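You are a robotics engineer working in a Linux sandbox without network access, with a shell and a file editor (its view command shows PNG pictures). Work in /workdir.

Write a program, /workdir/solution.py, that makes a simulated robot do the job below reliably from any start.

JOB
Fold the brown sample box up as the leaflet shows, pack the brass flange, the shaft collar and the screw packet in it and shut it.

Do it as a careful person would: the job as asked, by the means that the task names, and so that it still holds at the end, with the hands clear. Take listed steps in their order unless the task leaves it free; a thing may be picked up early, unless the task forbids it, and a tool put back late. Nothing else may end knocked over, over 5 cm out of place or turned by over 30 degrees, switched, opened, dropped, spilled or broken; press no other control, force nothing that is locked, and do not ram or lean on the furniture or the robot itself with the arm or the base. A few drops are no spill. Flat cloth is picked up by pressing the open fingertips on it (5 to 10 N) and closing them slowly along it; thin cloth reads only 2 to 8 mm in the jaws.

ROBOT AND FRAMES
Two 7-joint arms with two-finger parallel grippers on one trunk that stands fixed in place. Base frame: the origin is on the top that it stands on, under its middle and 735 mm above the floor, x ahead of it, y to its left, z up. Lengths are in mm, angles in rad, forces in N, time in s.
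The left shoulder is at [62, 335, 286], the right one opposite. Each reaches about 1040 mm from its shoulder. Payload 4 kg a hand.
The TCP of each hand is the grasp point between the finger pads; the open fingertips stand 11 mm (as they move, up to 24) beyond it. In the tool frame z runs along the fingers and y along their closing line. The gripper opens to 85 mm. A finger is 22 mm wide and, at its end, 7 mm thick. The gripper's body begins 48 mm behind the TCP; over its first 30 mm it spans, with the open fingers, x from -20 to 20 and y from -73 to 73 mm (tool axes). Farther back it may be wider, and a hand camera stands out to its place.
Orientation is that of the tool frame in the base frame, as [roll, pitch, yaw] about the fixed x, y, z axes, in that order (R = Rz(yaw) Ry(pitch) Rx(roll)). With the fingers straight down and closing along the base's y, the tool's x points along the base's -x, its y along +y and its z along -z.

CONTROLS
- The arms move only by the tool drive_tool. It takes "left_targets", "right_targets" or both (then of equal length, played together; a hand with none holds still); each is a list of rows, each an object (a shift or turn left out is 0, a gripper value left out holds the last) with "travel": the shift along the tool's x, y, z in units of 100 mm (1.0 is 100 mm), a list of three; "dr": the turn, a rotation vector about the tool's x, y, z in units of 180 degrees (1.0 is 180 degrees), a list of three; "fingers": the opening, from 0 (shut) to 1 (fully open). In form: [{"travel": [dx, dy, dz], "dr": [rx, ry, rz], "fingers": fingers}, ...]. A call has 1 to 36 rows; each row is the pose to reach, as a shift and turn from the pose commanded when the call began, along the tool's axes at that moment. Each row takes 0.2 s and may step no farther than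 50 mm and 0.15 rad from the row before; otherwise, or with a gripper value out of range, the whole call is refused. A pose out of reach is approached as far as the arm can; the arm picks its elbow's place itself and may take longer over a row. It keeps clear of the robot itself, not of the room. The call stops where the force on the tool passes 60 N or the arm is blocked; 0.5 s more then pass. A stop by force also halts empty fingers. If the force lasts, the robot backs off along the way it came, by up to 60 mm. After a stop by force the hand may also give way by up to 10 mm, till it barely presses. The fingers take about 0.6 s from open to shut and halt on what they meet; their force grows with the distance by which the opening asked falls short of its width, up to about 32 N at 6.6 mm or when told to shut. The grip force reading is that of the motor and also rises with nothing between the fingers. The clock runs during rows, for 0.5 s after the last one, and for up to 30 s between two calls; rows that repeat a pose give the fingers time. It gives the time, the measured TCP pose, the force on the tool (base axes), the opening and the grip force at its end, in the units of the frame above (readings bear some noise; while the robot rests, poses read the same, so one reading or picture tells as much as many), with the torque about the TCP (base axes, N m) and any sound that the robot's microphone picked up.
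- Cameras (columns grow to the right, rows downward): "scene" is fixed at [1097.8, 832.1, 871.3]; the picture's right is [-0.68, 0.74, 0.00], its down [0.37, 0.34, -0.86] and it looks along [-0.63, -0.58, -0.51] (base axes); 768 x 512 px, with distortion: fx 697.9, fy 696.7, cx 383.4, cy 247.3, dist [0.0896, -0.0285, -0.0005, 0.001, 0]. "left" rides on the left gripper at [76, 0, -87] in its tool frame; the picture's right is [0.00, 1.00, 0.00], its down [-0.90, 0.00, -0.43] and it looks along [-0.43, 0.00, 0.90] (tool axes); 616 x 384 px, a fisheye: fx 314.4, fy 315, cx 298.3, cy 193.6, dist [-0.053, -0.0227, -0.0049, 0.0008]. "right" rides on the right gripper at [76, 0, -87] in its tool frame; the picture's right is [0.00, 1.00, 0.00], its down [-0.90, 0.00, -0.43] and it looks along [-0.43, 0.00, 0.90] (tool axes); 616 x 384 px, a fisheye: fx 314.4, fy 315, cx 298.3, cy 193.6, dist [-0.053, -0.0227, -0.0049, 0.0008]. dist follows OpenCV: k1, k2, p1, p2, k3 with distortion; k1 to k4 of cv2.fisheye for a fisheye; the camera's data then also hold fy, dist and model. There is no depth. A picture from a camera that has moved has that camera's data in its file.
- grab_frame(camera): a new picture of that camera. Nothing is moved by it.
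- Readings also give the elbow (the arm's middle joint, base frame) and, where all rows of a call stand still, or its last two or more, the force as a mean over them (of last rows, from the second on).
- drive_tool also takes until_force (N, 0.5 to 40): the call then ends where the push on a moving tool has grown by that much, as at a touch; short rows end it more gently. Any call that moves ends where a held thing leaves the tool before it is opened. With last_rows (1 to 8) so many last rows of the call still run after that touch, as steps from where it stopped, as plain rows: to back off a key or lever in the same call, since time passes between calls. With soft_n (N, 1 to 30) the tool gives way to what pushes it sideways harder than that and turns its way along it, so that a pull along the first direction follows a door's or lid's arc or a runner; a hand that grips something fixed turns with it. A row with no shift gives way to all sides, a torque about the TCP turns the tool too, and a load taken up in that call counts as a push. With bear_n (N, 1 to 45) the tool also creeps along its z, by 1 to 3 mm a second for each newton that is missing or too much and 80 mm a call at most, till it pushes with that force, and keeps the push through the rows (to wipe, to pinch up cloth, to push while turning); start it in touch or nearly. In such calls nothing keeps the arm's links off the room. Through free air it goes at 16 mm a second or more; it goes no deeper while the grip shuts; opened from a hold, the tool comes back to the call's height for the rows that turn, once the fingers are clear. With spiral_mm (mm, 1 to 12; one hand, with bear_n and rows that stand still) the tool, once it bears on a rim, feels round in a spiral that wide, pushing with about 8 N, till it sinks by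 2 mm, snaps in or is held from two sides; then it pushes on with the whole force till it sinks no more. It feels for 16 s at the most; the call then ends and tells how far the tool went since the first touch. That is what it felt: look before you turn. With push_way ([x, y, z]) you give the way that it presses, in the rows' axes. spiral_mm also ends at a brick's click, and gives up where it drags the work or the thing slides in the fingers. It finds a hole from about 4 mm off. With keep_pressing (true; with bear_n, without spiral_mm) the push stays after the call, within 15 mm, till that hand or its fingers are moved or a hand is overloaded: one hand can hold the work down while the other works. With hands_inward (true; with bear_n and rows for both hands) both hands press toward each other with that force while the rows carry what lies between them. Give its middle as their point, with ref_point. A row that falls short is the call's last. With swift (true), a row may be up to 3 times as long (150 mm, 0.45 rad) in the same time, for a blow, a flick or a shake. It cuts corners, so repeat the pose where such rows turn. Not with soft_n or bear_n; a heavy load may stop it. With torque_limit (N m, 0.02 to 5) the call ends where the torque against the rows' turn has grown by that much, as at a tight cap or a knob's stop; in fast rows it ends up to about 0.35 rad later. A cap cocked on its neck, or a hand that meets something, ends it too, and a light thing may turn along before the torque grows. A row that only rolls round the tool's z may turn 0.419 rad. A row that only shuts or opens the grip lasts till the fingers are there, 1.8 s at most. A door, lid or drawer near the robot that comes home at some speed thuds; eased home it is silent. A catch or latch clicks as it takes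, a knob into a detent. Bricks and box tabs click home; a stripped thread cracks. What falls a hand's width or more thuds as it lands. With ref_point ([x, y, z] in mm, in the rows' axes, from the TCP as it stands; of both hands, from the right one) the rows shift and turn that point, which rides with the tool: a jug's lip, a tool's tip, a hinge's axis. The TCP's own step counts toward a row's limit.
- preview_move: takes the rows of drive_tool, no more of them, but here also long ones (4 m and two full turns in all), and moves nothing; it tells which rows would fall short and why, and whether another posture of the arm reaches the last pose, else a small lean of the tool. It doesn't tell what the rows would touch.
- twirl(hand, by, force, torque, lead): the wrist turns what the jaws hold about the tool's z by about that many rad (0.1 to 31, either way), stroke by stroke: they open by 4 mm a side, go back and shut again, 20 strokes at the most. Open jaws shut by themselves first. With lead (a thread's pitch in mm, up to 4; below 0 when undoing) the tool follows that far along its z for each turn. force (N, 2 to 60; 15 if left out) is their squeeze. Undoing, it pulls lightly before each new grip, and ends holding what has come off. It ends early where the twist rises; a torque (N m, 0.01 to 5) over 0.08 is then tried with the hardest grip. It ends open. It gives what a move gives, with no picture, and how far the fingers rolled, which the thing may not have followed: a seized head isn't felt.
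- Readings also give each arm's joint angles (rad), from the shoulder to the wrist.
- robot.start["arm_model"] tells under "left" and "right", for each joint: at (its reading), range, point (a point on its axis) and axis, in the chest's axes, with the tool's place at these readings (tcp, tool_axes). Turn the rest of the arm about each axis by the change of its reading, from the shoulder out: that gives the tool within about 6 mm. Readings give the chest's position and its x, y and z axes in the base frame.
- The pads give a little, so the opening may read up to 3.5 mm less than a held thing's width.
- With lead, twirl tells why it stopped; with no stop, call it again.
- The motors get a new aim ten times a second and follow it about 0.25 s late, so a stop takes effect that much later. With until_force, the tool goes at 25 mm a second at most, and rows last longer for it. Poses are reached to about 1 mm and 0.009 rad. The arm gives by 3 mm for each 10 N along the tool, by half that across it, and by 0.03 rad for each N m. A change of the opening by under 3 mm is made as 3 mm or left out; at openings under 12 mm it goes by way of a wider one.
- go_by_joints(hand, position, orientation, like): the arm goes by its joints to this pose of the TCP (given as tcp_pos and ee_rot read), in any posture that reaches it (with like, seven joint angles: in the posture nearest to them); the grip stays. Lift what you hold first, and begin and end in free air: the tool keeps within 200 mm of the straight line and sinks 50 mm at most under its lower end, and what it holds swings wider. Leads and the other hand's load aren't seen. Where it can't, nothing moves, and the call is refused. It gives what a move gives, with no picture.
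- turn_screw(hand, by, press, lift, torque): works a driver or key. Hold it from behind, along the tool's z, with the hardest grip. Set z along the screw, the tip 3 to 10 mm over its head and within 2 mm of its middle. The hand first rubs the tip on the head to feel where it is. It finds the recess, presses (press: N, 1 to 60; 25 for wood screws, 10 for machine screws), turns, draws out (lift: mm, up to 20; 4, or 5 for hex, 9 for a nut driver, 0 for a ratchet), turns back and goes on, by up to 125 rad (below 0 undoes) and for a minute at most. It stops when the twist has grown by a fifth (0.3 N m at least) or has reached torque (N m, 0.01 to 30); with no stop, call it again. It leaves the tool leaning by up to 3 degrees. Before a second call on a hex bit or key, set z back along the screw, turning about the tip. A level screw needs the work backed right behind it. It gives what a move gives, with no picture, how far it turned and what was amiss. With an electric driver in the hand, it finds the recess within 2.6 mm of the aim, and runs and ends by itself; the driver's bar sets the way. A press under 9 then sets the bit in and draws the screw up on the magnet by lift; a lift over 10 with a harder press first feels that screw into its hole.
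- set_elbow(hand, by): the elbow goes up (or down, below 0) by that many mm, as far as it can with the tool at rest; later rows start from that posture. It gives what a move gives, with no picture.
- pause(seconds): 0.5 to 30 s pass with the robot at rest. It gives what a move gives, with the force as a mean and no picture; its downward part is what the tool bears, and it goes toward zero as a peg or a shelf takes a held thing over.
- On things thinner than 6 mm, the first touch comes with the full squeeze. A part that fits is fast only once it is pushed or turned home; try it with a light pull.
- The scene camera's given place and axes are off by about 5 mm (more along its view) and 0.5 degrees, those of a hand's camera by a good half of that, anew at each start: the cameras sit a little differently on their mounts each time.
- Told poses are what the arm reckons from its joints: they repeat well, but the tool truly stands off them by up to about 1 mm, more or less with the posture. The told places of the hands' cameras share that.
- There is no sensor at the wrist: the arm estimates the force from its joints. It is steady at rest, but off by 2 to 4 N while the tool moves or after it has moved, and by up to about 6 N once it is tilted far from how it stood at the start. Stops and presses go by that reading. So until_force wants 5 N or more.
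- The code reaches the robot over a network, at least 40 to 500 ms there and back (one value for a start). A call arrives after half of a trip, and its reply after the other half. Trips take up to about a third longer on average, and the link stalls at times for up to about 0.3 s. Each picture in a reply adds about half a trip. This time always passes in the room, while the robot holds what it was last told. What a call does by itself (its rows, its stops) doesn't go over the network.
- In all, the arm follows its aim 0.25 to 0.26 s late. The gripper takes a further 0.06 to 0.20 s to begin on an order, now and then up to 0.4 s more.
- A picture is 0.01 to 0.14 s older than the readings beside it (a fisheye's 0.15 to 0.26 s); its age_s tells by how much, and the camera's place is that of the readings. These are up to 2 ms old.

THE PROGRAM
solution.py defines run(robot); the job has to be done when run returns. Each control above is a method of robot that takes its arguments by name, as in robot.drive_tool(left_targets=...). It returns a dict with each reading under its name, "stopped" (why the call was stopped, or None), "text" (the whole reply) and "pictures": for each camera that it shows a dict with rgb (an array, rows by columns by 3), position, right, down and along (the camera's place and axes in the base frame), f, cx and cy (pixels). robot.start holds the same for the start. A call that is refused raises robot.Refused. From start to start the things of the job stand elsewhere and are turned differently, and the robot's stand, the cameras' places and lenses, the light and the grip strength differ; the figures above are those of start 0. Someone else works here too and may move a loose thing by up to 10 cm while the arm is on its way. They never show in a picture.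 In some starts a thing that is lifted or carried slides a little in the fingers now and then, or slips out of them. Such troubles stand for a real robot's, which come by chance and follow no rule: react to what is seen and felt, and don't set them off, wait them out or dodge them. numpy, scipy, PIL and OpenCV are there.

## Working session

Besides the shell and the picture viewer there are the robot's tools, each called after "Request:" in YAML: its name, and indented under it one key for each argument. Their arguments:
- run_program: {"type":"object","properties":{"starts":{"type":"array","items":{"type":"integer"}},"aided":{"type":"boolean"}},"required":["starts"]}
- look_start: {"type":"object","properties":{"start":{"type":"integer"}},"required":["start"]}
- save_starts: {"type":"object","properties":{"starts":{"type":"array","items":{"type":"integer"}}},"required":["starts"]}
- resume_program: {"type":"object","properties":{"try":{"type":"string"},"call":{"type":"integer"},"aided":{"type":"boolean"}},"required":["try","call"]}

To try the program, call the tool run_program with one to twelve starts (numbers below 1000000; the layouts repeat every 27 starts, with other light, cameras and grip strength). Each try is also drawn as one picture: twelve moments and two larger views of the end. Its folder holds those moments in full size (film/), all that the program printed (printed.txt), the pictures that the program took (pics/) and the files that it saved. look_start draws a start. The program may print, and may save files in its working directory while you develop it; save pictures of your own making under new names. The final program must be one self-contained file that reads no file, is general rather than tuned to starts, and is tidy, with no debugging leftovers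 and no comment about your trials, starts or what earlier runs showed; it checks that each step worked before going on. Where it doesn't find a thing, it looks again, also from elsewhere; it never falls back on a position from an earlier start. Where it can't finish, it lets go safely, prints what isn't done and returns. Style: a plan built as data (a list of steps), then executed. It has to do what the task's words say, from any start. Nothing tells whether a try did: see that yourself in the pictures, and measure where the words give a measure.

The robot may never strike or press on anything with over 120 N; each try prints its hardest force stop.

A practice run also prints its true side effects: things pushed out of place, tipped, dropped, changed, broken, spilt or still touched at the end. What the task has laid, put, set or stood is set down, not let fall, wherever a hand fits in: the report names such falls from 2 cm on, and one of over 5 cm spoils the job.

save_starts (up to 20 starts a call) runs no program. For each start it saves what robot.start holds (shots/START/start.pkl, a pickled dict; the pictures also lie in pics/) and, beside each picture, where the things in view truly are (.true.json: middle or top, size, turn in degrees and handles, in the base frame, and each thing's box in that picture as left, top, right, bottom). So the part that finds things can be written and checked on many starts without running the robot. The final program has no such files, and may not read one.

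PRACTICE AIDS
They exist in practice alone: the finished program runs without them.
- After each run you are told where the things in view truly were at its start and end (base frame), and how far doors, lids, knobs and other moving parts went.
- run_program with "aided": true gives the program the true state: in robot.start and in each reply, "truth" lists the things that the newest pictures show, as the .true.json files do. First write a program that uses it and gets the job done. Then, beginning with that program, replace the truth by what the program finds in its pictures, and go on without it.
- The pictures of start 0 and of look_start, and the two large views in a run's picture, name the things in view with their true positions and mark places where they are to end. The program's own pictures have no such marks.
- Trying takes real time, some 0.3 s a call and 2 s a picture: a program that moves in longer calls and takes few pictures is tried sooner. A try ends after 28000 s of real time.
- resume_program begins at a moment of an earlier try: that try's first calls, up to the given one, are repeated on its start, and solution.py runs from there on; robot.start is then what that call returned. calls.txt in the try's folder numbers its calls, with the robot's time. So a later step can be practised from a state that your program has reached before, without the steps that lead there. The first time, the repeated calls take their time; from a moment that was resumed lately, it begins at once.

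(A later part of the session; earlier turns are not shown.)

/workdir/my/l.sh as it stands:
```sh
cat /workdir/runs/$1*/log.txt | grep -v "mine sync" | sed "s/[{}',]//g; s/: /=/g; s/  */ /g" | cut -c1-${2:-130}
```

```bash
cd /workdir; sed -n 504,521p runs/077_start60/calls.txt | tr '\n' ';'; echo; grep -h "STOP 520" runs/077_start60/log.txt; cat runs/077_start60/printed.txt | cut -c1-330; sh my/l.sh 077_start60 150 | sed -n '/pack the brass/,/fold the right lid/p' | grep -v -E "^ (mine|HEARD|JOINTS|grip)" | head -40; echo; cat runs/077_start80/printed.txt | cut -c1-330; sh my/l.sh 077_start80 150 | sed -n '/pack the brass/,/pack the shaft/p' | head -12
```

```text
504 1200.2 s grab_frame;505 1202.4 s drive_tool;506 1204.0 s set_elbow;507 1206.0 s drive_tool;508 1207.2 s set_elbow;509 1207.7 s grab_frame;510 1208.4 s grab_frame;511 1211.2 s drive_tool;512 1213.3 s drive_tool;513 1213.8 s grab_frame;514 1215.9 s drive_tool;515 1219.5 s drive_tool;516 1230.4 s pause;517 1232.2 s drive_tool;518 1233.9 s drive_tool;519 1235.0 s drive_tool;520 1236.5 s drive_tool;521 1238.2 s drive_tool;
   STOP 520 drive_tool stopped in row 3 (left hand): the force on the tool passed its limit at 72 N (the readings
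Trying to pack the brass flange: the box has been moved.
Trying to pack the brass flange: the box has been moved.
Trying to pack the shaft collar: the box has been moved.
Trying to pack the screw packet: the screw packet is not rightly in the fingers.
Trying to pack the screw packet: the screw packet has been moved.
Trying to pack the screw packet: the box has been moved.
Trying to fold the lid: the left hand was stopped: stopped in row 3 (left hand): the force on the tool passed its limit at 72 N (the readings are from after the stop); the commanded pose is now the measured one.
The box is folded, packed and shut.
pack the brass flange [call 216 t=565 real=777]
 transfer 216 flange right lean 0 w 28 [ 310. -200. 0.] -> [215.7 42.3 20. ]
 find 218 v57 flange [ 310. -200. 0.] err [2. 0.] 
 TROUBLE 227 the box has been moved
 STOP 228 drive_tool stopped in row 6 (right hand)=the force on the tool changed by as much as was asked; the 
 loc 247 v62 [250. 129.4 19.1] err [ 0. -1.6 0.1] moved 89.7 15/273/3.45 237/0/0.32
 find 250 v63 flange [295.7 40.2 0. ] err [ 0.7 -1.8] 
pack the brass flange [call 250 t=639 real=838]
 transfer 250 flange left lean 10 w 28 [295.7 40.2 285. ] -> [205.7 132. 19.1]
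 find 252 v64 flange [293.7 40.2 0. ] err [-1.3 -1.8] 
 TROUBLE 258 the box has been moved
 STOP 259 drive_tool stopped in row 6 (left hand)=the force on the tool changed by as much as was asked; the c
 loc 273 v69 [203.3 208.8 20.3] err [-0.7 -1.2 -0.7] moved 92.2 32/259/1.18 299/5/0.24
 find 276 v70 flange [286.3 129.6 0. ] err [ 1.3 -0.4] 
pack the brass flange [call 276 t=694 real=888]
 transfer 276 flange right lean 0 w 28 [286.3 129.6 105. ] -> [159. 210.5 20.3]
 find 280 v71 flange [284.3 129.6 0. ] err [-0.7 -0.4] 
 find 295 v74 flange [159. 208.5 0. ] err [ 1. -1.5] 
 loc 297 v76 [204.3 208.4 20.5] err [ 0.3 -1.6 -0.5] moved 1.1 273/3/0.25
pack the shaft collar [call 297 t=734 real=925]
 transfer 297 collar right lean 30 w 40 [ 86. -210. 75.] -> [237.7 239. 200.5]
 find 299 v77 collar [ 86. -212. 0.] err [ 0. -2.] 
 TROUBLE 305 the box has been moved
 STOP 306 drive_tool stopped in row 7 (right hand)=the force on the tool changed by as much as was asked; the 
 loc 315 v80 [204.3 208.8 20.5] err [ 0.3 -1.2 -0.5] moved 0.4 295/2/0.26
 find 318 v81 collar [101.4 190.6 0. ] err [-4.6 -0.4] 
pack the shaft collar [call 318 t=783 real=961]
 transfer 318 collar right lean 0 w 40 [101.4 190.6 15. ] -> [237.8 239.4 200.5]
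 find 320 v82 collar [103.4 190.6 0. ] err [-2.6 -0.4] 
 find 336 v85 collar [237.8 239.4 0. ] err [3.8 0.4] 
 loc 338 v87 [205.9 209.1 20.8] err [ 0.9 -0.9 -0.2] moved 1.8 172/11/0.44
pack the screw packet [call 338 t=826 real=1004]
 transfer 338 packet left lean 0 w 55 [310. 419.7 90. ] -> [310. 0. 300.]
 find 341 v88 packet [310. 421.7 180. ] err [-1. 0.7] -90.0
 TROUBLE 344 the screw packet is not rightly in the fingers
 loc 353 v90 [205. 209.3 20.7] err [-0. -0.7 -0.3] moved 1.0 305/3/0.25
 find 355 v91 packet [310. 421.7 90. ] err [-1. -0.3] 0.0
pack the screw packet [call 355 t=871 real=1041]
 transfer 355 packet left lean 0 w 55 [310. 421.7 90. ] -> [250. 0. 300.]
 find 357 v92 packet [312.6 426.1 174.8] err [1.6 4.1] 84.80557250976562

Trying to pack the brass flange: the left hand was stopped: stopped in row 1 (left hand): the force on the tool passed its limit at 60 N (the readings are from after the stop); the commanded pose is now the measured one.
The box is folded, packed and shut.
pack the brass flange [call 216 t=530 real=749]
 transfer 216 flange left lean 0 w 28 [290. 481. 0.] -> [213.1 64.3 20.3]
 find 218 v57 flange [290. 481. 0.] err [0. 1.] 
 STOP 221 drive_tool stopped in row 1 (left hand)=the force on the tool passed its limit at 60 N (the readings
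 TROUBLE 221 the left hand was stopped=stopped in row 1 (left hand)=the force on the tool passed its 
 loc 229 v59 [258. 62.8 20.1] err [-0. -0.2 0.1] moved 0.7 350/1/0.28
 find 231 v60 flange [208. 435. 0.] err [ 4. -1.] 
pack the brass flange [call 231 t=561 real=772]
 transfer 231 flange left lean 20 w 28 [208. 435. 30.] -> [213.6 64.7 20.1]
 find 233 v61 flange [206. 433. 0.] err [ 2. -3.] 
 grip 236 left 29.9 36.6 [200.5 430. 13.4] [0.9 -0.4 -0.4]
 find 248 v64 flange [215.1 60.3 0. ] err [ 1.1 -4.7] 
```

```bash
cd /workdir; wc -l src/*.py; cat src/a_head.py src/b_arm.py
```

```text
  114 src/a_head.py
  113 src/b_arm.py
   78 src/c_box.py
  238 src/d_folds.py
  154 src/dev.py
  301 src/e_see.py
  282 src/f_room.py
  148 src/g_plan.py
  470 src/h_job.py
   22 src/i_run.py
   12 src/s1.py
   10 src/x1.py
 1942 total
"""Fold the brown sample box, pack the flange, the collar and the screw packet, and shut it.

Lengths are in mm, angles in degrees. The box frame has its origin under the middle of the box's
floor, x toward one side wall and y toward the lid. Every fold is written down as hand strokes in
that frame; the box is then placed where both arms can make these strokes.
"""
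import re
from collections import namedtuple
from itertools import product, takewhile

import cv2
import numpy as np
from scipy import ndimage, sparse
from scipy.optimize import least_squares
from scipy.sparse.csgraph import dijkstra
from scipy.spatial.transform import Rotation

HANDS = ("left", "right")
OTHER = {"left": "right", "right": "left"}
SIDE = {"left": 1, "right": -1}
UP = np.array([0.0, 0.0, 1.0])


class Trouble(Exception):
    """Something did not go as meant; the step may be tried again."""


# ---------------------------------------------------------------------------------- geometry

Pose = namedtuple("Pose", "p R gap")  # TCP, tool axes, opening of the fingers


def sin(deg):
    return np.sin(np.radians(deg))


def cos(deg):
    return np.cos(np.radians(deg))


def wrap(deg):
    return (deg + 180) % 360 - 180


def heading(deg):
    return np.stack([cos(deg), sin(deg), np.zeros_like(deg, float)], -1)


def azimuth(v):
    return np.degrees(np.arctan2(v[..., 1], v[..., 0]))


def dot(a, b):
    return np.einsum("...i,...i->...", a, b)


def norm(v):
    return np.sqrt(dot(v, v))


def turn(vector):
    """Rotation matrix of a rotation vector in degrees."""
    return Rotation.from_rotvec(np.radians(vector)).as_matrix()


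def placed(points, place):
    """Box-frame points (n, 3) in the base frame, for one place (x, y, yaw) or an array of them."""
    place = np.asarray(place, float)
    yaw = place[..., 2]
    axes = np.stack([heading(yaw), heading(yaw + 90), UP + 0 * place, place * (1, 1, 0)], -2)
    return np.c_[points, np.ones(len(points))] @ axes


def at_height(points, z):
    return np.concatenate([points[..., :2], np.full(points.shape[:-1] + (1,), float(z))], -1)


def carried(pose, place):
    """A box-frame pose in the base frame."""
    return Pose(placed([pose.p], place)[0], turn(UP * place[2]) @ pose.R, pose.gap)


def aim(camera, toward=0.0, lean=0.0):
    """Tool axes with the fingers down, the camera to one side and the wrist leaning to another."""
    upright = np.column_stack([heading(camera), heading(camera - 90), -UP])
    return turn(heading(toward + 90) * lean) @ upright


def finger_reach(gap):
    """How far the fingertips stand beyond the TCP."""
    return 24 - 13 * (gap / 85) ** 2.2


def tip(x, y, z, R, edge=(0, 0), gap=0.0):
    """The pose that puts a point of the fingertips' end plane (edge: its tool x, y) at x, y, z."""
    return Pose(np.array([x, y, z], float) - R @ [edge[0], edge[1], finger_reach(gap)], R, gap)


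def raised(pose, by):
    return pose._replace(p=pose.p + UP * by)


def tip_of(pose):
    return pose.p + pose.R[:, 2] * finger_reach(pose.gap)


def mirrored(pose):
    flip = np.diag([-1.0, 1, 1])
    return Pose(flip @ pose.p, flip @ pose.R @ np.diag([1.0, -1, 1]), pose.gap)


def grid(*axes):
    return np.stack(np.meshgrid(*axes, indexing="ij"), -1).astype(float)


# -------------------------------------------------------------------------------------- arms

SHOULDER = {"left": np.array([60.0, 330, 286]), "right": np.array([60.0, -330, 286])}
UPPER_ARM, FOREARM, WRIST_TO_TCP, LINK = 421.0, 314.0, 309.5, 52.0
NEAREST_WRIST, FARTHEST_WRIST, MOST_ROLL = 252.0, 700.0, 155.0
OVERHEAD = 320.0  # a hand this high passes over everything on the table


def wrist_of(pose):
    return pose.p - WRIST_TO_TCP * pose.R[:, 2]


def forearm_of(hand, wrist):
    """Direction from the raised elbow to the wrist, and the elbow's axis."""
    span = wrist - SHOULDER[hand]
    length = norm(span)
    bend = np.arccos(np.clip((FOREARM**2 + length**2 - UPPER_ARM**2) / (2 * FOREARM * length), -1, 1))
    slope = (np.arcsin(span[..., 2] / length) - bend)[..., None]
    return np.cos(slope) * heading(azimuth(span)) + np.sin(slope) * UP, heading(azimuth(span) + 90)


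def least_radius(wrist_height):
    """How far out a wrist this high must be for the upper arm to lean forward."""
    under_elbow = SHOULDER["left"][2] + UPPER_ARM - 3 - wrist_height
    return 46 + np.sqrt(np.maximum(FOREARM**2 - under_elbow**2, 0))


def reach_margin(hand, wrist, camera, fingers):
    """How far (about in mm) the arm stays from its limits; camera, fingers: the tool's x and z."""
    span = wrist - SHOULDER[hand]
    length = norm(span)
    along, axis = forearm_of(hand, wrist)
    outward = np.cross(along, axis)
    straight = camera - (dot(camera, along) / (1 + dot(fingers, along)))[..., None] * (along + fingers)
    twist = np.degrees(np.arctan2(dot(straight, axis), dot(straight, outward)))
    bend = np.degrees(np.arccos(np.clip(dot(fingers, along), -1, 1)))
    swivel = np.degrees(np.arctan2(-dot(fingers, axis), np.abs(dot(fingers, outward))))
    roll = np.maximum(np.abs(twist), np.abs(twist - swivel * np.minimum(1, bend / 20)))
    return np.min([length - NEAREST_WRIST, FARTHEST_WRIST - length, MOST_ROLL - roll, 108 - bend,
                   160 - np.abs(azimuth(span)), norm(span[..., :2]) - least_radius(wrist[..., 2]) + 15], 0)


def hand_balls(pose):
    """Balls (x, y, z, radius) that cover the hand up to the wrist."""
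    half, end = pose.gap / 2, finger_reach(pose.gap)
    balls = [(0, 0, -62, 26), (0, 0, -105, 39), (0, 0, -150, 41), (0, 0, -200, 41), (0, 0, -250, 44),
             (0, 0, -WRIST_TO_TCP, 58), (-40, 0, -101, 23), (80, 0, -101, 26), (48, 0, -112, 15)]
    for s in (-1, 1):
        balls += [(0, s * (half + 3), end - 8, 10), (0, s * (half + 4), end - 25, 12),
                  (0, s * (half + 13), end - 46, 20), (0, s * (41 + half / 4), -50, 24),
                  (57, s * 22, -153, 26)]
    balls = np.array(balls, float)
    balls[:, :3] = pose.p + balls[:, :3] @ pose.R.T
    return balls


def arm_balls(hand, pose):
    wrist = wrist_of(pose)
    elbow = wrist - FOREARM * forearm_of(hand, wrist)[0]
    links = np.r_[np.linspace(wrist, elbow, 7)[1:], np.linspace(elbow, SHOULDER[hand], 8)[1:-1]]
    return np.r_[hand_balls(pose), np.c_[links, np.full(len(links), LINK)]]


def ball_gap(a, b):
    return (norm(a[:, None, :3] - b[:, :3]) - a[:, None, 3] - b[:, 3]).min()


def posture(hand, pose):
    """A pose as the wrist's x and y from the shoulder, the TCP's z, the roll and two leans."""
    span = wrist_of(pose) - SHOULDER[hand]
    tilt = np.cross(-UP, pose.R[:, 2])
    tilt *= np.degrees(np.arccos(np.clip(-pose.R[2, 2], -1, 1))) / max(norm(tilt), 1e-9)
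    camera = azimuth((turn(-tilt) @ pose.R)[:, 0])
    return np.r_[span[:2], pose.p[2], wrap(camera - azimuth(span)), (turn(-UP * camera) @ tilt)[:2]]


def posed(hand, numbers, gap, radius=280):
    """The pose of a posture, with the wrist kept at least radius off the shoulder."""
    R = turn(UP * (azimuth(numbers) + numbers[3])) @ turn([*numbers[4:], 0]) @ aim(0)
    radius = max(norm(numbers[:2]), radius, least_radius(numbers[2] - WRIST_TO_TCP * R[2, 2]))
    wrist = SHOULDER[hand] + radius * heading(azimuth(numbers))
    return Pose(at_height(wrist + WRIST_TO_TCP * R[:, 2], numbers[2]), R, gap)


def glide(hand, start, goal):
    """Poses from start to goal that keep the wrist off the shoulder and never wind it up."""
    a, b = posture(hand, start), posture(hand, goal)
    swing, radius = azimuth(b) - azimuth(a), min(norm(a[:2]), norm(b[:2]), 280)
    if abs(swing) > 120:
        midway = posed(hand, np.r_[heading(azimuth(a) + swing / 2)[:2], (a + b)[2:] / 2], goal.gap, radius)
        return glide(hand, start, midway) + glide(hand, midway, goal)
    length = max(norm((b - a)[:3]) + abs(swing), 5.6 * (abs(swing + b[3] - a[3]) + norm((b - a)[4:])))
    return [posed(hand, row, goal.gap, radius) for row in np.linspace(a, b, int(length / 42) + 2)[1:-1]] + [goal]


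def over_the_top(hand, start, goal):
    a, b = (posed(hand, posture(hand, raised(pose, OVERHEAD + 5 - pose.p[2])), goal.gap) for pose in (start, goal))
    return glide(hand, start, a) + glide(hand, a, b) + glide(hand, b, goal)


def upright(hand, bearing, z, roll, radius=0):
    """A pose with open fingers pointing down, at this bearing from the shoulder."""
    radius = max(radius, least_radius(z + WRIST_TO_TCP))
    return Pose(at_height(SHOULDER[hand] + radius * heading(bearing), z), aim(bearing + roll), 85.0)


def bearing_of(hand, pose):
    return azimuth(wrist_of(pose) - SHOULDER[hand])


def roll_of(hand, pose):
    return wrap(azimuth(pose.R[:, 0]) - bearing_of(hand, pose))
```

```bash
cd /workdir; cat src/c_box.py src/d_folds.py
```

```text
# ----------------------------------------------------------------------------------- the box

Panel = namedtuple("Panel", "parent hinge out outline")  # out: the way it lies from its crease


def strip(y0, y1, half0, half1):
    return [(-half0, y0), (half0, y0), (half1, y1), (-half1, y1)]


def box_panels():
    panels = {
        "floor": Panel(None, (0, 0), 0, strip(-61.5, 61.5, 76.5, 76.5)),
        "front wall": Panel("floor", (0, -61.5), -90, strip(-61.5, -106.5, 76.5, 76.5)),
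        "wall top": Panel("front wall", (0, -106.5), -90, strip(-106.5, -113, 74, 74)),
        "inner wall": Panel("wall top", (0, -113), -90, strip(-113, -157, 73, 72)),
        "back wall": Panel("floor", (0, 61.5), 90, strip(61.5, 106.5, 76.5, 76.5)),
        "lid": Panel("back wall", (0, 106.5), 90, strip(106.5, 219.5, 72.5, 72.5)),
        "lid flap": Panel("lid", (0, 219.5), 90, strip(219.5, 257, 66.5, 56)),
    }
    paired = {
        "side": Panel("floor", (76.5, 0), 0, [(76.5, -58.5), (121, -58.5), (121, 58.5), (76.5, 58.5)]),
        "front ear": Panel("side", (99, -58.5), -90,
                           [(79.5, -58.5), (119.5, -58.5), (119.5, -99), (109.5, -117), (79.5, -117)]),
        "back ear": Panel("side", (99, 58.5), 90,
                          [(79.5, 58.5), (119.5, 58.5), (119.5, 93), (109.5, 111), (79.5, 111)]),
        "lid wing": Panel("lid", (72.5, 176), 0, [(72.5, 113), (80, 115), (92, 126), (102, 140),
                                                  (109, 154), (109, 198), (72.5, 213)]),
        "tab": Panel("inner wall", (41, -157), -90, [(25, -157), (58, -157), (58, -160), (25, -160)]),
    }
    for (side, s), (name, p) in product((("right ", 1), ("left ", -1)), paired.items()):
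        panels[side + name] = Panel(side + p.parent if p.parent in paired else p.parent,
                                    (s * p.hinge[0], p.hinge[1]), p.out if s > 0 else 180 - p.out,
                                    [(s * x, y) for x, y in p.outline])
    return panels


PANELS = box_panels()
CARD = 3.0


def panel_frames(angles):
    """For each panel, the matrix (3, 4) that takes its flat points to their folded places."""
    frames = {}
    for name, panel in PANELS.items():
        own = np.eye(4)
        if angles.get(name):
            pivot = np.array([*panel.hinge, CARD / 2])
            own[:3, :3] = turn(heading(panel.out - 90) * angles[name])
            own[:3, 3] = pivot - own[:3, :3] @ pivot
        frames[name] = frames[panel.parent] @ own if panel.parent else own[:3]
    return frames


def part_way(old, new, part):
    return {name: old.get(name, 0) + (angle - old.get(name, 0)) * part for name, angle in new.items()}


def rim(name, spacing, z):
    """Points round a flat panel (homogeneous), and the directions of the edges they lie on."""
    corners = np.array(PANELS[name].outline, float)
    points, ways = [], []
    for a, b in zip(corners, np.roll(corners, -1, 0)):
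        count = int(norm(b - a) / spacing + 0.5)
        points += [[*(a + (b - a) * (i + 0.5) / count), z, 1] for i in range(count)]
        ways += [[*(b - a) / norm(b - a), 0, 0]] * count
    return np.reshape(points, (-1, 4)), np.reshape(ways, (-1, 4))


def slab(name):
    return np.array([(x, y, z, 1) for x, y in PANELS[name].outline for z in (0, CARD)])


def box_points(angles, spacing=28):
    """A sparse cloud over the edges of all panels, in the box frame."""
    return np.vstack([np.r_[slab(name)[::2], rim(name, spacing, 0)[0]] @ frame.T
                      for name, frame in panel_frames(angles).items()])


# --------------------------------------------------------------------------------- the folds

# role: "hold" or "work"; press: N that the hand keeps bearing down with; dwell: s of rest after it;
# seeks_slots: left out once both tabs have clicked home
Stroke = namedtuple("Stroke", "role poses step press dwell seeks_slots", defaults=(46.0, 0, 0, False))
# ways: alternative lists of strokes; angles: what creases rest at afterwards; least: what will do
Fold = namedtuple("Fold", "name ways angles least")
# how far a holding fingertip must stay from the wall that its hand leans over, by the camera's side
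WALL_ROOM = {90: 64, -90: 64, 180: 42}


def swung(hinge, out, angle, radius, off):
    """The point of a panel at this angle that lies radius from the crease and off its middle."""
    along, up = radius * cos(angle) - off * sin(angle), radius * sin(angle) + off * cos(angle)
    return np.array([*hinge, CARD / 2]) + along * heading(out) + up * UP


def poses_of(way, role):
    return [pose for stroke in way if stroke.role == role for pose in stroke.poses]


def flipped(way):
    return [stroke._replace(poses=[mirrored(pose) for pose in stroke.poses]) for stroke in way]


def usable(ways):
    """Those ways in which the working hand stays off the holding one."""
    def apart(way):
        holder = next(hand_balls(stroke.poses[-1]) for stroke in way if stroke.press)
        return all(ball_gap(holder, hand_balls(pose)) > 0 for pose in poses_of(way, "work"))

    return [way for way in ways if apart(way)]


def corner_drop(R):
    """How far the lowest corner of the shut fingertips lies under their middle."""
    return 11 * abs(R[2, 0]) + 7 * abs(R[2, 1])


def held(x, y, z, R, work, edge=(0, 0), force=30):
    """The working strokes, with the other hand pressing the box down at x, y, z meanwhile."""
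    near = tip(x, y, z + 5 + corner_drop(R), R, edge)
    return [Stroke("hold", [raised(near, by) for by in (88, 50, 22, 8, 2, 0)], press=force), *work,
            Stroke("hold", [raised(near, 10), raised(near, 88)])]


def landing(at, hover=100):
    """Down to the table, ever more slowly; at(z) gives the pose."""
    return Stroke("work", [at(z) for z in (hover, 40, 12, 4, 1.5, -0.7)])


def crease_ways(hinge, out, length, peak, dwell, across, aside):
    """Catch a flat panel by its edge, roll it up and over to peak, so that it rests upright.

    The holding hand keeps off a wall that stands across mm from the crease; where it turns its
    broad side to that, it stands aside of the working one. Both hands may lean along the crease.
    """
    radius, ways = length - 6.5, []
    for tilt, camera in product((0, 13, -13), (90, -90, 180)):
        lean = turn(heading(out) * tilt)
        R = lean @ aim(out)

        def at(angle, radius, off):
            return tip(*swung(hinge, out, angle, radius, off) + UP * 7 * abs(sin(tilt)), R, (-11, 0))

        work = [landing(lambda z: at(0, length + 8, z - CARD / 2)),
                Stroke("work", [at(0, radius, -2.2)], step=3),
                Stroke("work", [at(a, radius - np.interp(a, (0, 12, 24, 48), (0, 2, 2, 0)), -2)
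                                for a in range(6, 91, 6)]),
                Stroke("work", [at(a, radius - 2, -1.5) for a in np.linspace(103, peak, 6)], dwell=dwell),
                Stroke("work", [at(a, radius - 2, -1.5) for a in np.linspace(peak - 12, 62, 7)]
                       + [at(0, radius, 65), at(0, radius, 100)])]
        spot = np.array([*hinge, CARD]) - (across - WALL_ROOM[camera]) * heading(out)
        spot += aside * sin(camera) * heading(out + 90)
        ways.append(held(*spot, lean @ aim(out + camera, out + 180, 17), work, force=38))
    return usable(ways)


def ear_ways(end):
    """Sweep an ear of the right side inward, then squeeze it against that side; end: its y sign."""
    ways = []
    for camera, holder_camera, tilt in product((-90, 90), (180, 90, -90), (0, 13, -13)):
        R = aim(camera)

        def at(x, y, z, gap):
            return tip(x + gap / 2, end * y, z, R, gap=gap)

        def swept(angle):
            along, across = heading(angle + 90)[:2], heading(angle)[:2]
            corners = np.array([(0, 11), (0, -11), (-7, 11), (-7, -11), (-13, 8), (-13, -8)])
            depth = -corners @ across
            touch = np.average(corners, 0, np.exp(depth - depth.max()))
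            x, y = ((76.5, 58.5) + (44 - max(0, angle - 60) / 10 - touch @ along) * along
                    + (CARD / 2 + depth.max()) * across)
            return at(x, y, np.interp(angle, (-10, 20), (5, 9)), 51 * np.clip((angle - 30) / 60, 0, 1))

        work = [Stroke("work", [at(140, 86, z, 0) for z in (100, 60, 30, 12, 6)] + [swept(-40), swept(-25)]),
                Stroke("work", [swept(angle) for angle in (-15, -10, -5, 0, 5, 10, 15, *range(20, 131, 10))]),
                Stroke("work", [at(66, 34.5, 10, 12)] * 4),
                Stroke("work", [at(58, 34.5, 10, 20)] * 2 + [at(55, 34.5, z, 20) for z in (30, 45, 60, 100)])]
        holder = turn(heading(0) * tilt) @ aim(holder_camera, 180, 17)
        ways.append(held(WALL_ROOM[holder_camera] - 76.5, 0, CARD, holder, work, force=15))
    return usable(ways)


def front_held(work, cameras):
    return usable([held(WALL_ROOM[camera] - 76.5, 26, CARD, aim(camera, 170, 18), work) for camera in cameras])


def front_wall_ways():
    """Roll the inner wall up by its edge, pinch it and draw the front wall upright by it."""
    def edge(angle, radius, off=-2.2):
        return tip(*swung((42, -110), -90, angle, radius, off), aim(-90), (-11, 0))

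    def pinch(y, z, gap):
        return tip(35, y + gap / 2, z, aim(0), gap=gap)

    def drawn(angle, gap=0):
        return pinch(-61 - 45 * cos(angle) - gap / 2, 24.5 + 45 * sin(angle), gap)

    work = [landing(lambda z: edge(0, 57, z - CARD / 2)),
            Stroke("work", [edge(0, 47)], step=3),
            Stroke("work", [edge(a, max(43, 47 - a / 5)) for a in range(7, 71, 7)]),
            Stroke("work", [edge(70, 66), edge(0, 50, 80), pinch(-166, 75, 60), pinch(-166, 20, 60),
                            pinch(-166, 8, 60)]),
            Stroke("work", [pinch(-150, 14, 55), pinch(-138, 22, 48), pinch(-124, 30, 36),
                            pinch(-110, 34, 22)] + [pinch(-107, 34, 0)] * 3),
            Stroke("work", [drawn(a) for a in (20, 30, 40, 50, 60, 70, 80, 90, 93)], dwell=20),
            Stroke("work", [drawn(a) for a in (90, 80, 70, 60)] + [drawn(60, 20)] * 3
                   + [pinch(-100, 125, 30)])]
    ways = front_held(work, (90, -90, 180))
    return ways + [flipped(way) for way in ways]


def inner_wall_ways():
    """Push the inner wall over and down and close the fingers on both walls.

    The other hand then presses on top, while the fingers work the tabs to and fro over their slots.
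    """
    def at(y, z, gap, lean=0):
        """y, z: the inner fingertip."""
        return tip(50, y, z, aim(0, -90, lean), (0, -gap / 2), gap)

    def pinch(gap, z=9):
        return [at(gap / 2 - 58.5, z, gap)] * 3

    over = [[(-125, 125, 0, 25)] + [(y, 64, 0, 25) for y in (-120, -100, -82, -64, -47)],
            [(-47, 64, gap, 25) for gap in (14, 28, 42, 48)],
            [(-45, 60, 45, 28), (-39, 55, 37, 30), (-32, 51, 32, 25)],
            [(-31, 46, 32, 22), (-32, 40, 29.5, 14)],
            [(-34, 33, 27, 6), (-36, 26, 26, 0), (-36, 18, 26, 0), (-36, 10, 26, 0)],
            [(-42, 10.5, 20, 0), (-48, 12, 14, 0), (-53, 13, 9, 0)]]
    work = [Stroke("work", [at(*row) for row in part]) for part in over] + [Stroke("work", pinch(0, 13))]
    feeling = [Stroke("work", poses, seeks_slots=True)
               for poses in (pinch(13) * 2, [at(y, 9, 16) for y in np.linspace(-50, -57, 14)],
                             *map(pinch, (0, 12, 0, 14)))]
    ways = []
    for way in front_held(work, (90, -90)):
        R = turn(heading(90) * -6) @ way[0].poses[0].R
        top = [tip(-48, -58, z, R) for z in (90, 62, 56, 53)]
        ways.append([*way, Stroke("hold", top, press=42), *feeling,
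                     Stroke("work", [*pinch(26), *pinch(26, 100)]), Stroke("hold", [raised(top[0], 10)])])
    return ways + [flipped(way) for way in ways]


def on_front_wall(y, z, lean=8):
    return tip(-32, y, z, turn(heading(90) * -10) @ aim(-90, -90, lean), (-11, 0))


def tray_held(work):
    return held(-32, -56, 48, on_front_wall(0, 0, 15).R, work, (-11, 0))


def lid_crease_ways():
    """Hook the lid under its flap and swing it upright; the stiffer back wall stays down."""
    def edge(angle, radius, off=-2):
        return tip(*swung((10, 106.5), 90, angle, radius, off), aim(-90, 90, np.clip(angle, 0, 8)), (11, 0))

    way = tray_held([landing(lambda z: edge(0, np.interp(z, (0, 12), (121, 135)), z - CARD / 2)),
                     Stroke("work", [edge(0, 114), edge(1.5, 111.5)]
                            + [edge(a, 111) for a in (4, 8, 14, *range(20, 91, 10), 97)], dwell=10),
                     Stroke("work", [edge(a, 111.5) for a in (85, 70, 55, 45)] + [edge(33, 130), edge(50, 175)])])
    return [way, flipped(way)]


def lid_ways():
    """Push the back wall up and lower the lid, while the other hand tucks the flap in.

    The flap is left short of square, so that it springs against the front wall and holds the lid.
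    """
    def behind(y, z):
        """Leaning so far aside that the camera passes the flap."""
        return tip(56, y, z, aim(-90, 0, 21), (11, 0))

    def on_top(y, z):
        return tip(30, y, z, aim(-90, 0, 15), (11, 0))

    def under_crease(angle):
        """Pressed against the lid's crease from just below; higher up, the lid would bend instead."""
        return behind(63 + 45 * cos(angle) - np.interp(angle, (25, 50), (6, 2)), max(1.8, 45 * sin(angle) - 3.5))

    raising = [Stroke("work", [behind(215, z) for z in (130, 70, 30, 8)]
                      + [behind(170, 8), behind(130, 6), behind(118, 3), behind(112, 1.8)]),
               Stroke("work", [under_crease(0)], step=3),
               Stroke("work", [under_crease(a) for a in range(10, 91, 5)], dwell=10),
               Stroke("work", [behind(61, 51), behind(54, 56), behind(45, 61), behind(35, 66)], step=4)]
    shutting = [Stroke("hold", [on_front_wall(-58, 62, 15), on_front_wall(-100, 75), on_front_wall(-105, 100)]),
                Stroke("hold", [on_front_wall(-100, 64)]),
                Stroke("work", [on_top(20, 73), on_top(0, 82), on_top(0, 78)]),
                Stroke("hold", [on_front_wall(-80, 62), on_front_wall(-62, 55), on_front_wall(-48, 53)], step=7),
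                Stroke("work", [on_top(-2, 72), on_top(-4, 64)]),
                Stroke("hold", [on_front_wall(-75, 58), on_front_wall(-85, 100)]),
                Stroke("work", [on_top(-8, 56), on_top(-10, 51), on_top(-10, 48.5)], dwell=20),
                Stroke("work", [on_top(-10, 54), on_top(-10, 64), on_top(-10, 170)], dwell=5)]
    way = tray_held(raising)[:-1] + shutting
    return [way, flipped(way)]


def both_sides(name, ways, angles, least):
    return [Fold(side + name, own_ways, {side + part: angle for part, angle in angles.items()}, {side + name: least})
            for side, own_ways in (("right ", ways), ("left ", [flipped(way) for way in ways]))]


FOLDS = [
    *both_sides("side", crease_ways((76.5, 0), 0, 44.5, 161, 25, 153, 44),
                {"side": 92, "front ear": -28, "back ear": -28}, 87),
    *both_sides("front ear", ear_ways(-1), {"front ear": 89}, 70),
    *both_sides("back ear", ear_ways(1), {"back ear": 89}, 70),
    Fold("front wall", front_wall_ways(), {"front wall": 51, "wall top": 15, "inner wall": 12}, {"front wall": 35}),
    Fold("inner wall", inner_wall_ways(), {"front wall": 90, "wall top": 92, "inner wall": 88},
         {"front wall": 84, "inner wall": 75}),
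    *both_sides("lid wing", crease_ways((72.5, 172), 0, 36.5, 171, 1, 153, 40), {"lid wing": 94}, 86),
    Fold("lid flap", crease_ways((0, 219.5), 90, 37.5, 140, 0, 160, 0), {"lid flap": 69}, {"lid flap": 58}),
    Fold("lid's crease", lid_crease_ways(), {"lid": 48}, {"lid": 35}),
    Fold("lid", lid_ways(), {"back wall": 87, "lid": 93, "lid flap": 86}, {"back wall": 80, "lid": 84}),
]
TRAY_FOLDS = 8  # these make the open tray; the others shut it
```

```bash
cd /workdir; cat src/e_see.py
```

```text
# ------------------------------------------------------------------------------------ seeing

def robot_balls():
    """Balls over the parts of the robot that stand still: the arms' bases and the camera pole."""
    balls = [(*SHOULDER[hand][:2], z, 50 if z < 240 else 62) for hand in HANDS for z in range(0, 301, 30)]
    balls += [(0, 0, z, 48) for z in (0, 25)] + [(x, 0, 88, 29) for x in range(-60, 41, 20)]
    balls += [(-0.3 * (z - 90), 0, z, 22) for z in range(110, 600, 30)]
    return np.array(balls, float)


ROBOT = robot_balls()
NEAR_TABLE = at_height(grid(np.arange(0, 281, 10), np.arange(-550, 551, 10)), 0)
PALE_GREEN = np.float32([-0.08, -0.07, 5.1])  # about log(red / green), log(blue / green) and log(green) of the table


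def table_cells(size):
    return grid(np.arange(-250, 550, size), np.arange(-700, 700, size))


def ring_mean(image, inner, outer):
    distance = norm(grid(*[np.arange(-outer, outer + 1)] * 2))
    kernel = ((distance >= inner) & (distance <= outer)).astype("f4")
    return cv2.filter2D(image.astype("f4"), -1, kernel / kernel.sum())


def unclipped(rgb):
    """Red burns out first on brightly lit card; its green and blue tell how red it is."""
    red, green, blue = np.moveaxis(rgb.astype("f4"), -1, 0)
    likely = green * np.minimum((green / (blue + 1))**0.65, 1.25)
    return np.dstack([np.where(red > 250, np.maximum(red, likely), red), green, blue])


class View:
    """One picture, with its colours taken relative to the table's."""

    def __init__(self, camera, picture, mounts, tints, in_the_way):
        self.camera, self.picture, self.mounts, self.in_the_way = camera, picture, mounts, in_the_way
        light = np.log(cv2.GaussianBlur(unclipped(picture["rgb"]), (0, 0), 0.7) + 4)
        self.colour = np.dstack([light[..., 0] - light[..., 1], light[..., 2] - light[..., 1], light[..., 1]])
        spots = self.colours(NEAR_TABLE)[:, self.open_to(NEAR_TABLE)].T
        spots = spots[(spots[:, 0] < 0.12) & (spots[:, 2] > 3.9)]
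        if camera not in tints and len(spots) > 400:
            greyness = spots[:, 0] + spots[:, 1]
            tints[camera] = np.median(spots[greyness < np.percentile(greyness, 30) + 0.04], 0)
        tint = tints.get(camera, PALE_GREEN)
        bare = spots[norm(spots[:, :2] - tint[:2]) < 0.05]
        self.colour -= np.median(bare, 0) if len(bare) > 50 else tint

    def eye(self, mount=None):
        """The camera's place and axes, corrected for how it sits on its mount."""
        mount = self.mounts[self.camera] if mount is None else mount
        axes = np.column_stack([self.picture[key] for key in ("right", "down", "along")])
        return self.picture["position"] + axes @ mount[:3], axes @ turn(mount[3:])

    def colours(self, points):
        """Warmth, blueness and brightness at points (rows, columns, 3); NaN outside the picture."""
        position, axes = self.eye()
        x, y, z = np.moveaxis((points - position) @ axes, -1, 0)
        off_axis = np.hypot(x, y) + 1e-9
        angle, k = np.arctan2(off_axis, z), self.picture["dist"]
        if self.picture["model"] == "fisheye":
            spread, seen = angle * np.polyval([*k[::-1], 1], angle**2), angle < 1.03
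        else:
            slope = np.tan(np.minimum(angle, 0.8))
            spread, seen = slope * np.polyval([k[4], k[1], k[0], 1], slope**2), angle < 0.8
        u = np.where(seen, self.picture["cx"] + self.picture["f"] * spread * x / off_axis, -9)
        v = self.picture["cy"] + self.picture["fy"] * spread * y / off_axis
        found = cv2.remap(self.colour, u.astype("f4"), v.astype("f4"), cv2.INTER_LINEAR,
                          borderValue=(np.nan,) * 3)
        return np.moveaxis(found, -1, 0)

    def open_to(self, points):
        """Which points are not hidden behind the robot."""
        position = self.eye()[0]
        rays = points - position
        length = norm(rays)[..., None]
        centres, radii = self.in_the_way[:, :3] - position, self.in_the_way[:, 3]
        along = rays @ centres.T / length
        hit = (norm(centres)**2 - along**2 < radii**2) & (along > 0) & (along < length + radii)
        return ~hit[..., norm(centres) > radii + 12].any(-1)

    def pixel_size(self, points):
        return norm(points - self.eye()[0]) / self.picture["f"]


def is_table(colours):
    warm, blue, bright = colours
    return (np.abs(warm) < 0.065) & (np.abs(blue) < 0.09) & (bright > -1.3)


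def is_ground(colours):
    """Table, or the floor beyond its edge."""
    warm, blue, bright = colours
    return is_table(colours) | ((np.abs(warm - 0.15) < 0.06) & (np.abs(warm - blue - 0.23) < 0.075) & (bright > -1))


def is_card(colours):
    warm, blue, bright = colours
    return (np.abs(warm - 0.44) < 0.26) & (warm - blue > 0.35) & (blue > -0.1 - 1.3 * warm) & (bright > -1.5)


def cast(points, eye):
    """Where points appear on the table top, seen from eye."""
    stretch = eye[2] / np.maximum(eye[2] - points[..., 2:], 0.15 * eye[2])
    return eye[:2] + (points[..., :2] - eye[:2]) * stretch


def in_box_frame(point, place):
    return turn(-UP * place[2]) @ (point - [place[0], place[1], 0])


def silhouette(frames, eye, size):
    """The box's image on the table top as a square mask round the box frame's origin."""
    mask = np.zeros((int(800 / size),) * 2, np.uint8)
    for name, frame in frames.items():
        corners = (cast(slab(name) @ frame.T, eye)[:, ::-1] + 400) / size
        cv2.fillConvexPoly(mask, cv2.convexHull((corners * 16).round().astype("i4")), 1, shift=4)
    return mask


def search_box(views, angles, around, shift, swing):
    """The place, within shift mm and swing degrees of around, where card and table fit best."""
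    size, half = 4, 100
    span = np.arange(-half - shift // size, half + shift // size) * size
    cells = at_height(grid(around[0] + span, around[1] + span), 0)
    yaws = around[2] + np.arange(-swing, swing + 1, 4.0)
    scores = 0
    for view in views:
        colours = view.colours(cells)
        card, table = is_card(colours).astype("f4"), is_table(colours).astype("f4")
        evidence = card * (cv2.dilate(table, np.ones((25, 25))) + 0.3) - table * 1.3
        layers = []
        for yaw in yaws:
            eye = in_box_frame(view.eye()[0], (*around[:2], yaw))
            mask = silhouette(panel_frames(angles), eye, size)
            mask = cv2.warpAffine(mask, cv2.getRotationMatrix2D((half, half), yaw, 1), mask.shape)
            pattern = 2.0 * mask - cv2.dilate(mask, np.ones((15, 15)))
            layers.append(cv2.matchTemplate(evidence, pattern.astype("f4"), cv2.TM_CCORR))
        scores = scores + np.array(layers)
    k, i, j = np.unravel_index(np.argmax(scores), scores.shape)
    return np.array([around[0] + span[i + half], around[1] + span[j + half], yaws[k]])


RIMS = {name: [np.vstack(part) for part in zip(rim(name, 6, 0), rim(name, 6, CARD))] for name in PANELS}
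Edges = namedtuple("Edges", "view panel point normal ray weight missed")


def find_edges(view, place, angles, reach):
    """Along the box's expected outline: where card truly gives way to ground, within reach mm."""
    position, axes = view.eye()
    frames, eye = panel_frames(angles), in_box_frame(position, place)
    mask = silhouette(frames, eye, 0.5)
    panel = np.concatenate([np.full(len(RIMS[name][0]), i) for i, name in enumerate(frames)])
    flat, way = (np.vstack([RIMS[name][k] for name in frames]) for k in (0, 1))
    matrices = np.array(list(frames.values()))[panel]
    spot, ahead = (cast(np.einsum("nij,nj->ni", matrices, p), eye) for p in (flat, flat + way))
    normal = (ahead - spot)[:, ::-1] * (1, -1) / np.maximum(norm(ahead - spot), 1e-6)[:, None]

    def covered(offset):
        i, j = np.clip((spot + normal * offset + 400) * 2, 0, 1599).round().astype(int).T
        return mask[i, j] > 0

    normal[covered(1.0)] *= -1
    keep = covered(-1.0) & covered(-3) & ~covered(0.8) & ~covered(3) & ~covered(6)
    panel, flat, normal = panel[keep], flat[keep], placed(at_height(normal[keep], 0), (0, 0, place[2]))
    spot = placed(at_height(spot[keep], 0), place)
    pixel = np.maximum(view.pixel_size(spot), 0.5)
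    steps = np.arange(-60, 61)
    offsets = steps * pixel[:, None] / 2
    colours = view.colours(spot[:, None] + normal[:, None] * offsets[..., None])
    card, ground = (ndimage.uniform_filter1d(test(colours) * 1.0, 5) > 0.7 for test in (is_card, is_ground))
    fit = np.roll(card, 5, 1) & np.roll(ground, -6, 1) & (np.abs(steps) < 50) & (np.abs(offsets) <= reach)
    brown = colours[0] - colours[1]
    fall = np.nan_to_num(np.roll(brown, 2, 1) - np.roll(brown, -2, 1))
    best = np.argmax(np.where(fit, fall + 1 - 0.08 * np.abs(offsets) / reach, 0), 1).clip(9, 111)
    profile = np.take_along_axis(brown, best[:, None] + np.arange(-7, 8), 1)
    inside, outside = profile[:, :3].mean(1), profile[:, -3:].mean(1)
    found = fit.any(1) & (inside - outside > 0.15)
    share = ((profile[:, 2:-2] - outside[:, None]) / np.maximum(inside - outside, 0.1)[:, None]).clip(0, 1)
    edge = spot + normal * ((steps[best] - 5.5 + share.sum(1)) * pixel / 2)[:, None]
    each, beyond = np.arange(len(spot)), np.minimum(2 * reach / pixel + 2, 55).astype(int)
    missed = ~found & (ground[each, 60 - beyond] | (card & (colours[2] > -0.3))[each, 60 + beyond])
    blur = pixel * np.hypot(1, dot(edge - position, normal) / position[2])
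    return Edges(view, panel[found], flat[found], normal[found, :2], ((edge - position) @ axes)[found],
                 1 / (0.4 + blur[found]), panel[missed])


Fit = namedtuple("Fit", "place angles found missed spread")


def fit_box(views, place, angles, reaches=(12, 5, 3), calibrate=()):
    """Fit the box's place and the bent creases, and if asked the mounts of cameras, to its outline."""
    bent = [name for name, angle in angles.items() if angle]
    first = np.r_[place, [angles[name] for name in bent], np.zeros(6 * len(calibrate))]
    leeway = np.r_[100, 100, 30, [1.5] * len(bent), [1, 1, 2, 0.1, 0.1, 0.1] * len(calibrate)]

    def unpack(x):
        mounts = x[3 + len(bent):].reshape(-1, 6)
        return x[:3], {**angles, **dict(zip(bent, x[3:]))}, dict(zip(calibrate, mounts))

    def errors(x):
        place, angles, mounts = unpack(x)
        matrices, parts = np.array(list(panel_frames(angles).values())), []
        for e in edges:
            position, axes = e.view.eye(mounts.get(e.view.camera))
            model = cast(placed(np.einsum("nij,nj->ni", matrices[e.panel], e.point), place), position)
            rays = e.ray @ axes.T
            seen = position[:2] - rays[:, :2] * position[2] / rays[:, 2:]
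            off = ((seen - model) * e.normal).sum(1) * e.weight
            parts.append(off / (1 + (off / 0.8)**2)**0.3)
        return np.r_[np.concatenate(parts), (x - first) / leeway]

    x = first
    for reach in reaches:
        edges = [find_edges(view, *unpack(x)[:2], reach) for view in views]
        result = least_squares(errors, x, x_scale=leeway.clip(0, 1), max_nfev=12)
        x = result.x
        views[0].mounts.update(unpack(x)[2])
    spread = np.sqrt(np.diag(np.linalg.inv(result.jac.T @ result.jac)))[:3] * (1, 1, 3)
    edges = [find_edges(view, *unpack(x)[:2], 2.5) for view in views]
    return Fit(*unpack(x)[:2], np.concatenate([e.panel for e in edges]),
               np.concatenate([e.missed for e in edges]), spread.max())


def search_shape(views, place, angles, old, new):
    """The angles, for creases that were to go from old to new, at which the box covers the most card."""
    size, seen = 1.6, []
    cells = at_height(grid(*[np.arange(-400, 400, size)] * 2), 0)
    for view in views:
        colours = view.colours(placed(cells.reshape(-1, 3), place).reshape(cells.shape))
        seen.append((in_box_frame(view.eye()[0], place), is_card(colours).astype(int) - is_ground(colours)))

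    def score(trial):
        frames = panel_frames({**angles, **trial})
        return (sum(evidence[silhouette(frames, eye, size) > 0].sum() for eye, evidence in seen)
                - sum(abs(trial[name] - new[name]) for name in new))

    first = next(iter(new))
    best = max(({**part_way(old, new, other), first: part_way(old, new, part)[first]}
                for part in np.linspace(0, 1.1, 23) for other in ((0, 0.4, 0.7, 1, 1.3, 1.6) if len(new) > 1 else (1,))),
               key=score)
    for name in [*new] * min(2, len(new)):
        best = max(({**best, name: best[name] + change} for change in range(-30, 31, 3)), key=score)
    return {**angles, **best}


def fit_fold(views, place, angles, old, new):
    """Like fit_box, for a box whose creases may be anywhere between old and new."""
    fit = fit_box(views, place, {**angles, **new})
    return fit_box(views, fit.place, search_shape(views, fit.place, angles, old, new)) if new else fit


def sound(fit):
    return len(fit.found) >= 30 and len(fit.missed) < 0.25 * len(fit.found) and fit.spread < 0.8


def item_marks(name, colours):
    """How well each spot of a top view with 2 mm cells looks like the middle of this item."""
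    warm, blue, bright = colours
    if name == "brass flange":
        gold = (warm > 0.15) & (blue < -0.25 - warm)
        return ring_mean(gold, 4, 9) - ring_mean(gold, 14, 17)
    if name == "screw packet":
        green = packet_mask(colours)
        return ring_mean(green, 0, 12) - ring_mean(green, 19, 23)
    steel = (warm > -0.03) & (warm < 0.2) & (blue > -0.09) & ~(is_table(colours) & (bright < 0.25))
    bright = np.nan_to_num(bright)
    bore = (ring_mean(bright, 6, 9) - ring_mean(bright, 0, 3)) / 0.4
    ground = 1.6 * ring_mean(is_table(colours) | is_card(colours), 14, 17)
    return (ring_mean(steel, 6, 9) - ring_mean(steel, 14, 17)) * bore.clip(0, 1) * ground.clip(0, 1)


def packet_mask(colours):
    """Green, and the white of a label next to it."""
    warm, blue, bright = colours
    green = ((warm < -0.16) & (blue < 0.1)).astype("u1")
    label = (blue > 0.04) & (bright > 0.2) & (ndimage.distance_transform_edt(green == 0) < 17)
    return cv2.morphologyEx(green | label, cv2.MORPH_CLOSE, cv2.getStructuringElement(cv2.MORPH_ELLIPSE, (19, 19)))


def find_item(name, views, cells, floor=0.0):
    """The place (x, y, yaw of its width) of an item among cells (2 mm apart), or None."""
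    cells = at_height(cells, floor + (15 if name == "shaft collar" else 9))
    total, weights, tops = 0, 1e-9, []
    for view in views:
        tops.append(view.colours(cells))
        visible = np.kron(view.open_to(cells[::4, ::4]), np.ones((4, 4)))[:cells.shape[0], :cells.shape[1]]
        weight = (ring_mean(visible * np.isfinite(tops[-1][0]), 0, 10) > 0.8) / view.pixel_size(cells)**3
        total, weights = total + weight * item_marks(name, tops[-1]), weights + weight
    marks = cv2.GaussianBlur(total / weights, (0, 0), 1.5)
    best = np.unravel_index(np.argmax(marks), marks.shape)
    if marks[best] < 0.35:
        return None
    if name != "screw packet":
        return np.r_[cells[best][:2], 0]
    mask = packet_mask(max(tops, key=lambda top: item_marks(name, top)[best]))
    blob = cells[(mask > 0) & (norm(cells - cells[best]) < 37)][:, :2].astype("f4")
    middle, (length, width), yaw = cv2.minAreaRect(blob)
    return np.r_[middle, yaw + 90 * (width < length)]
```

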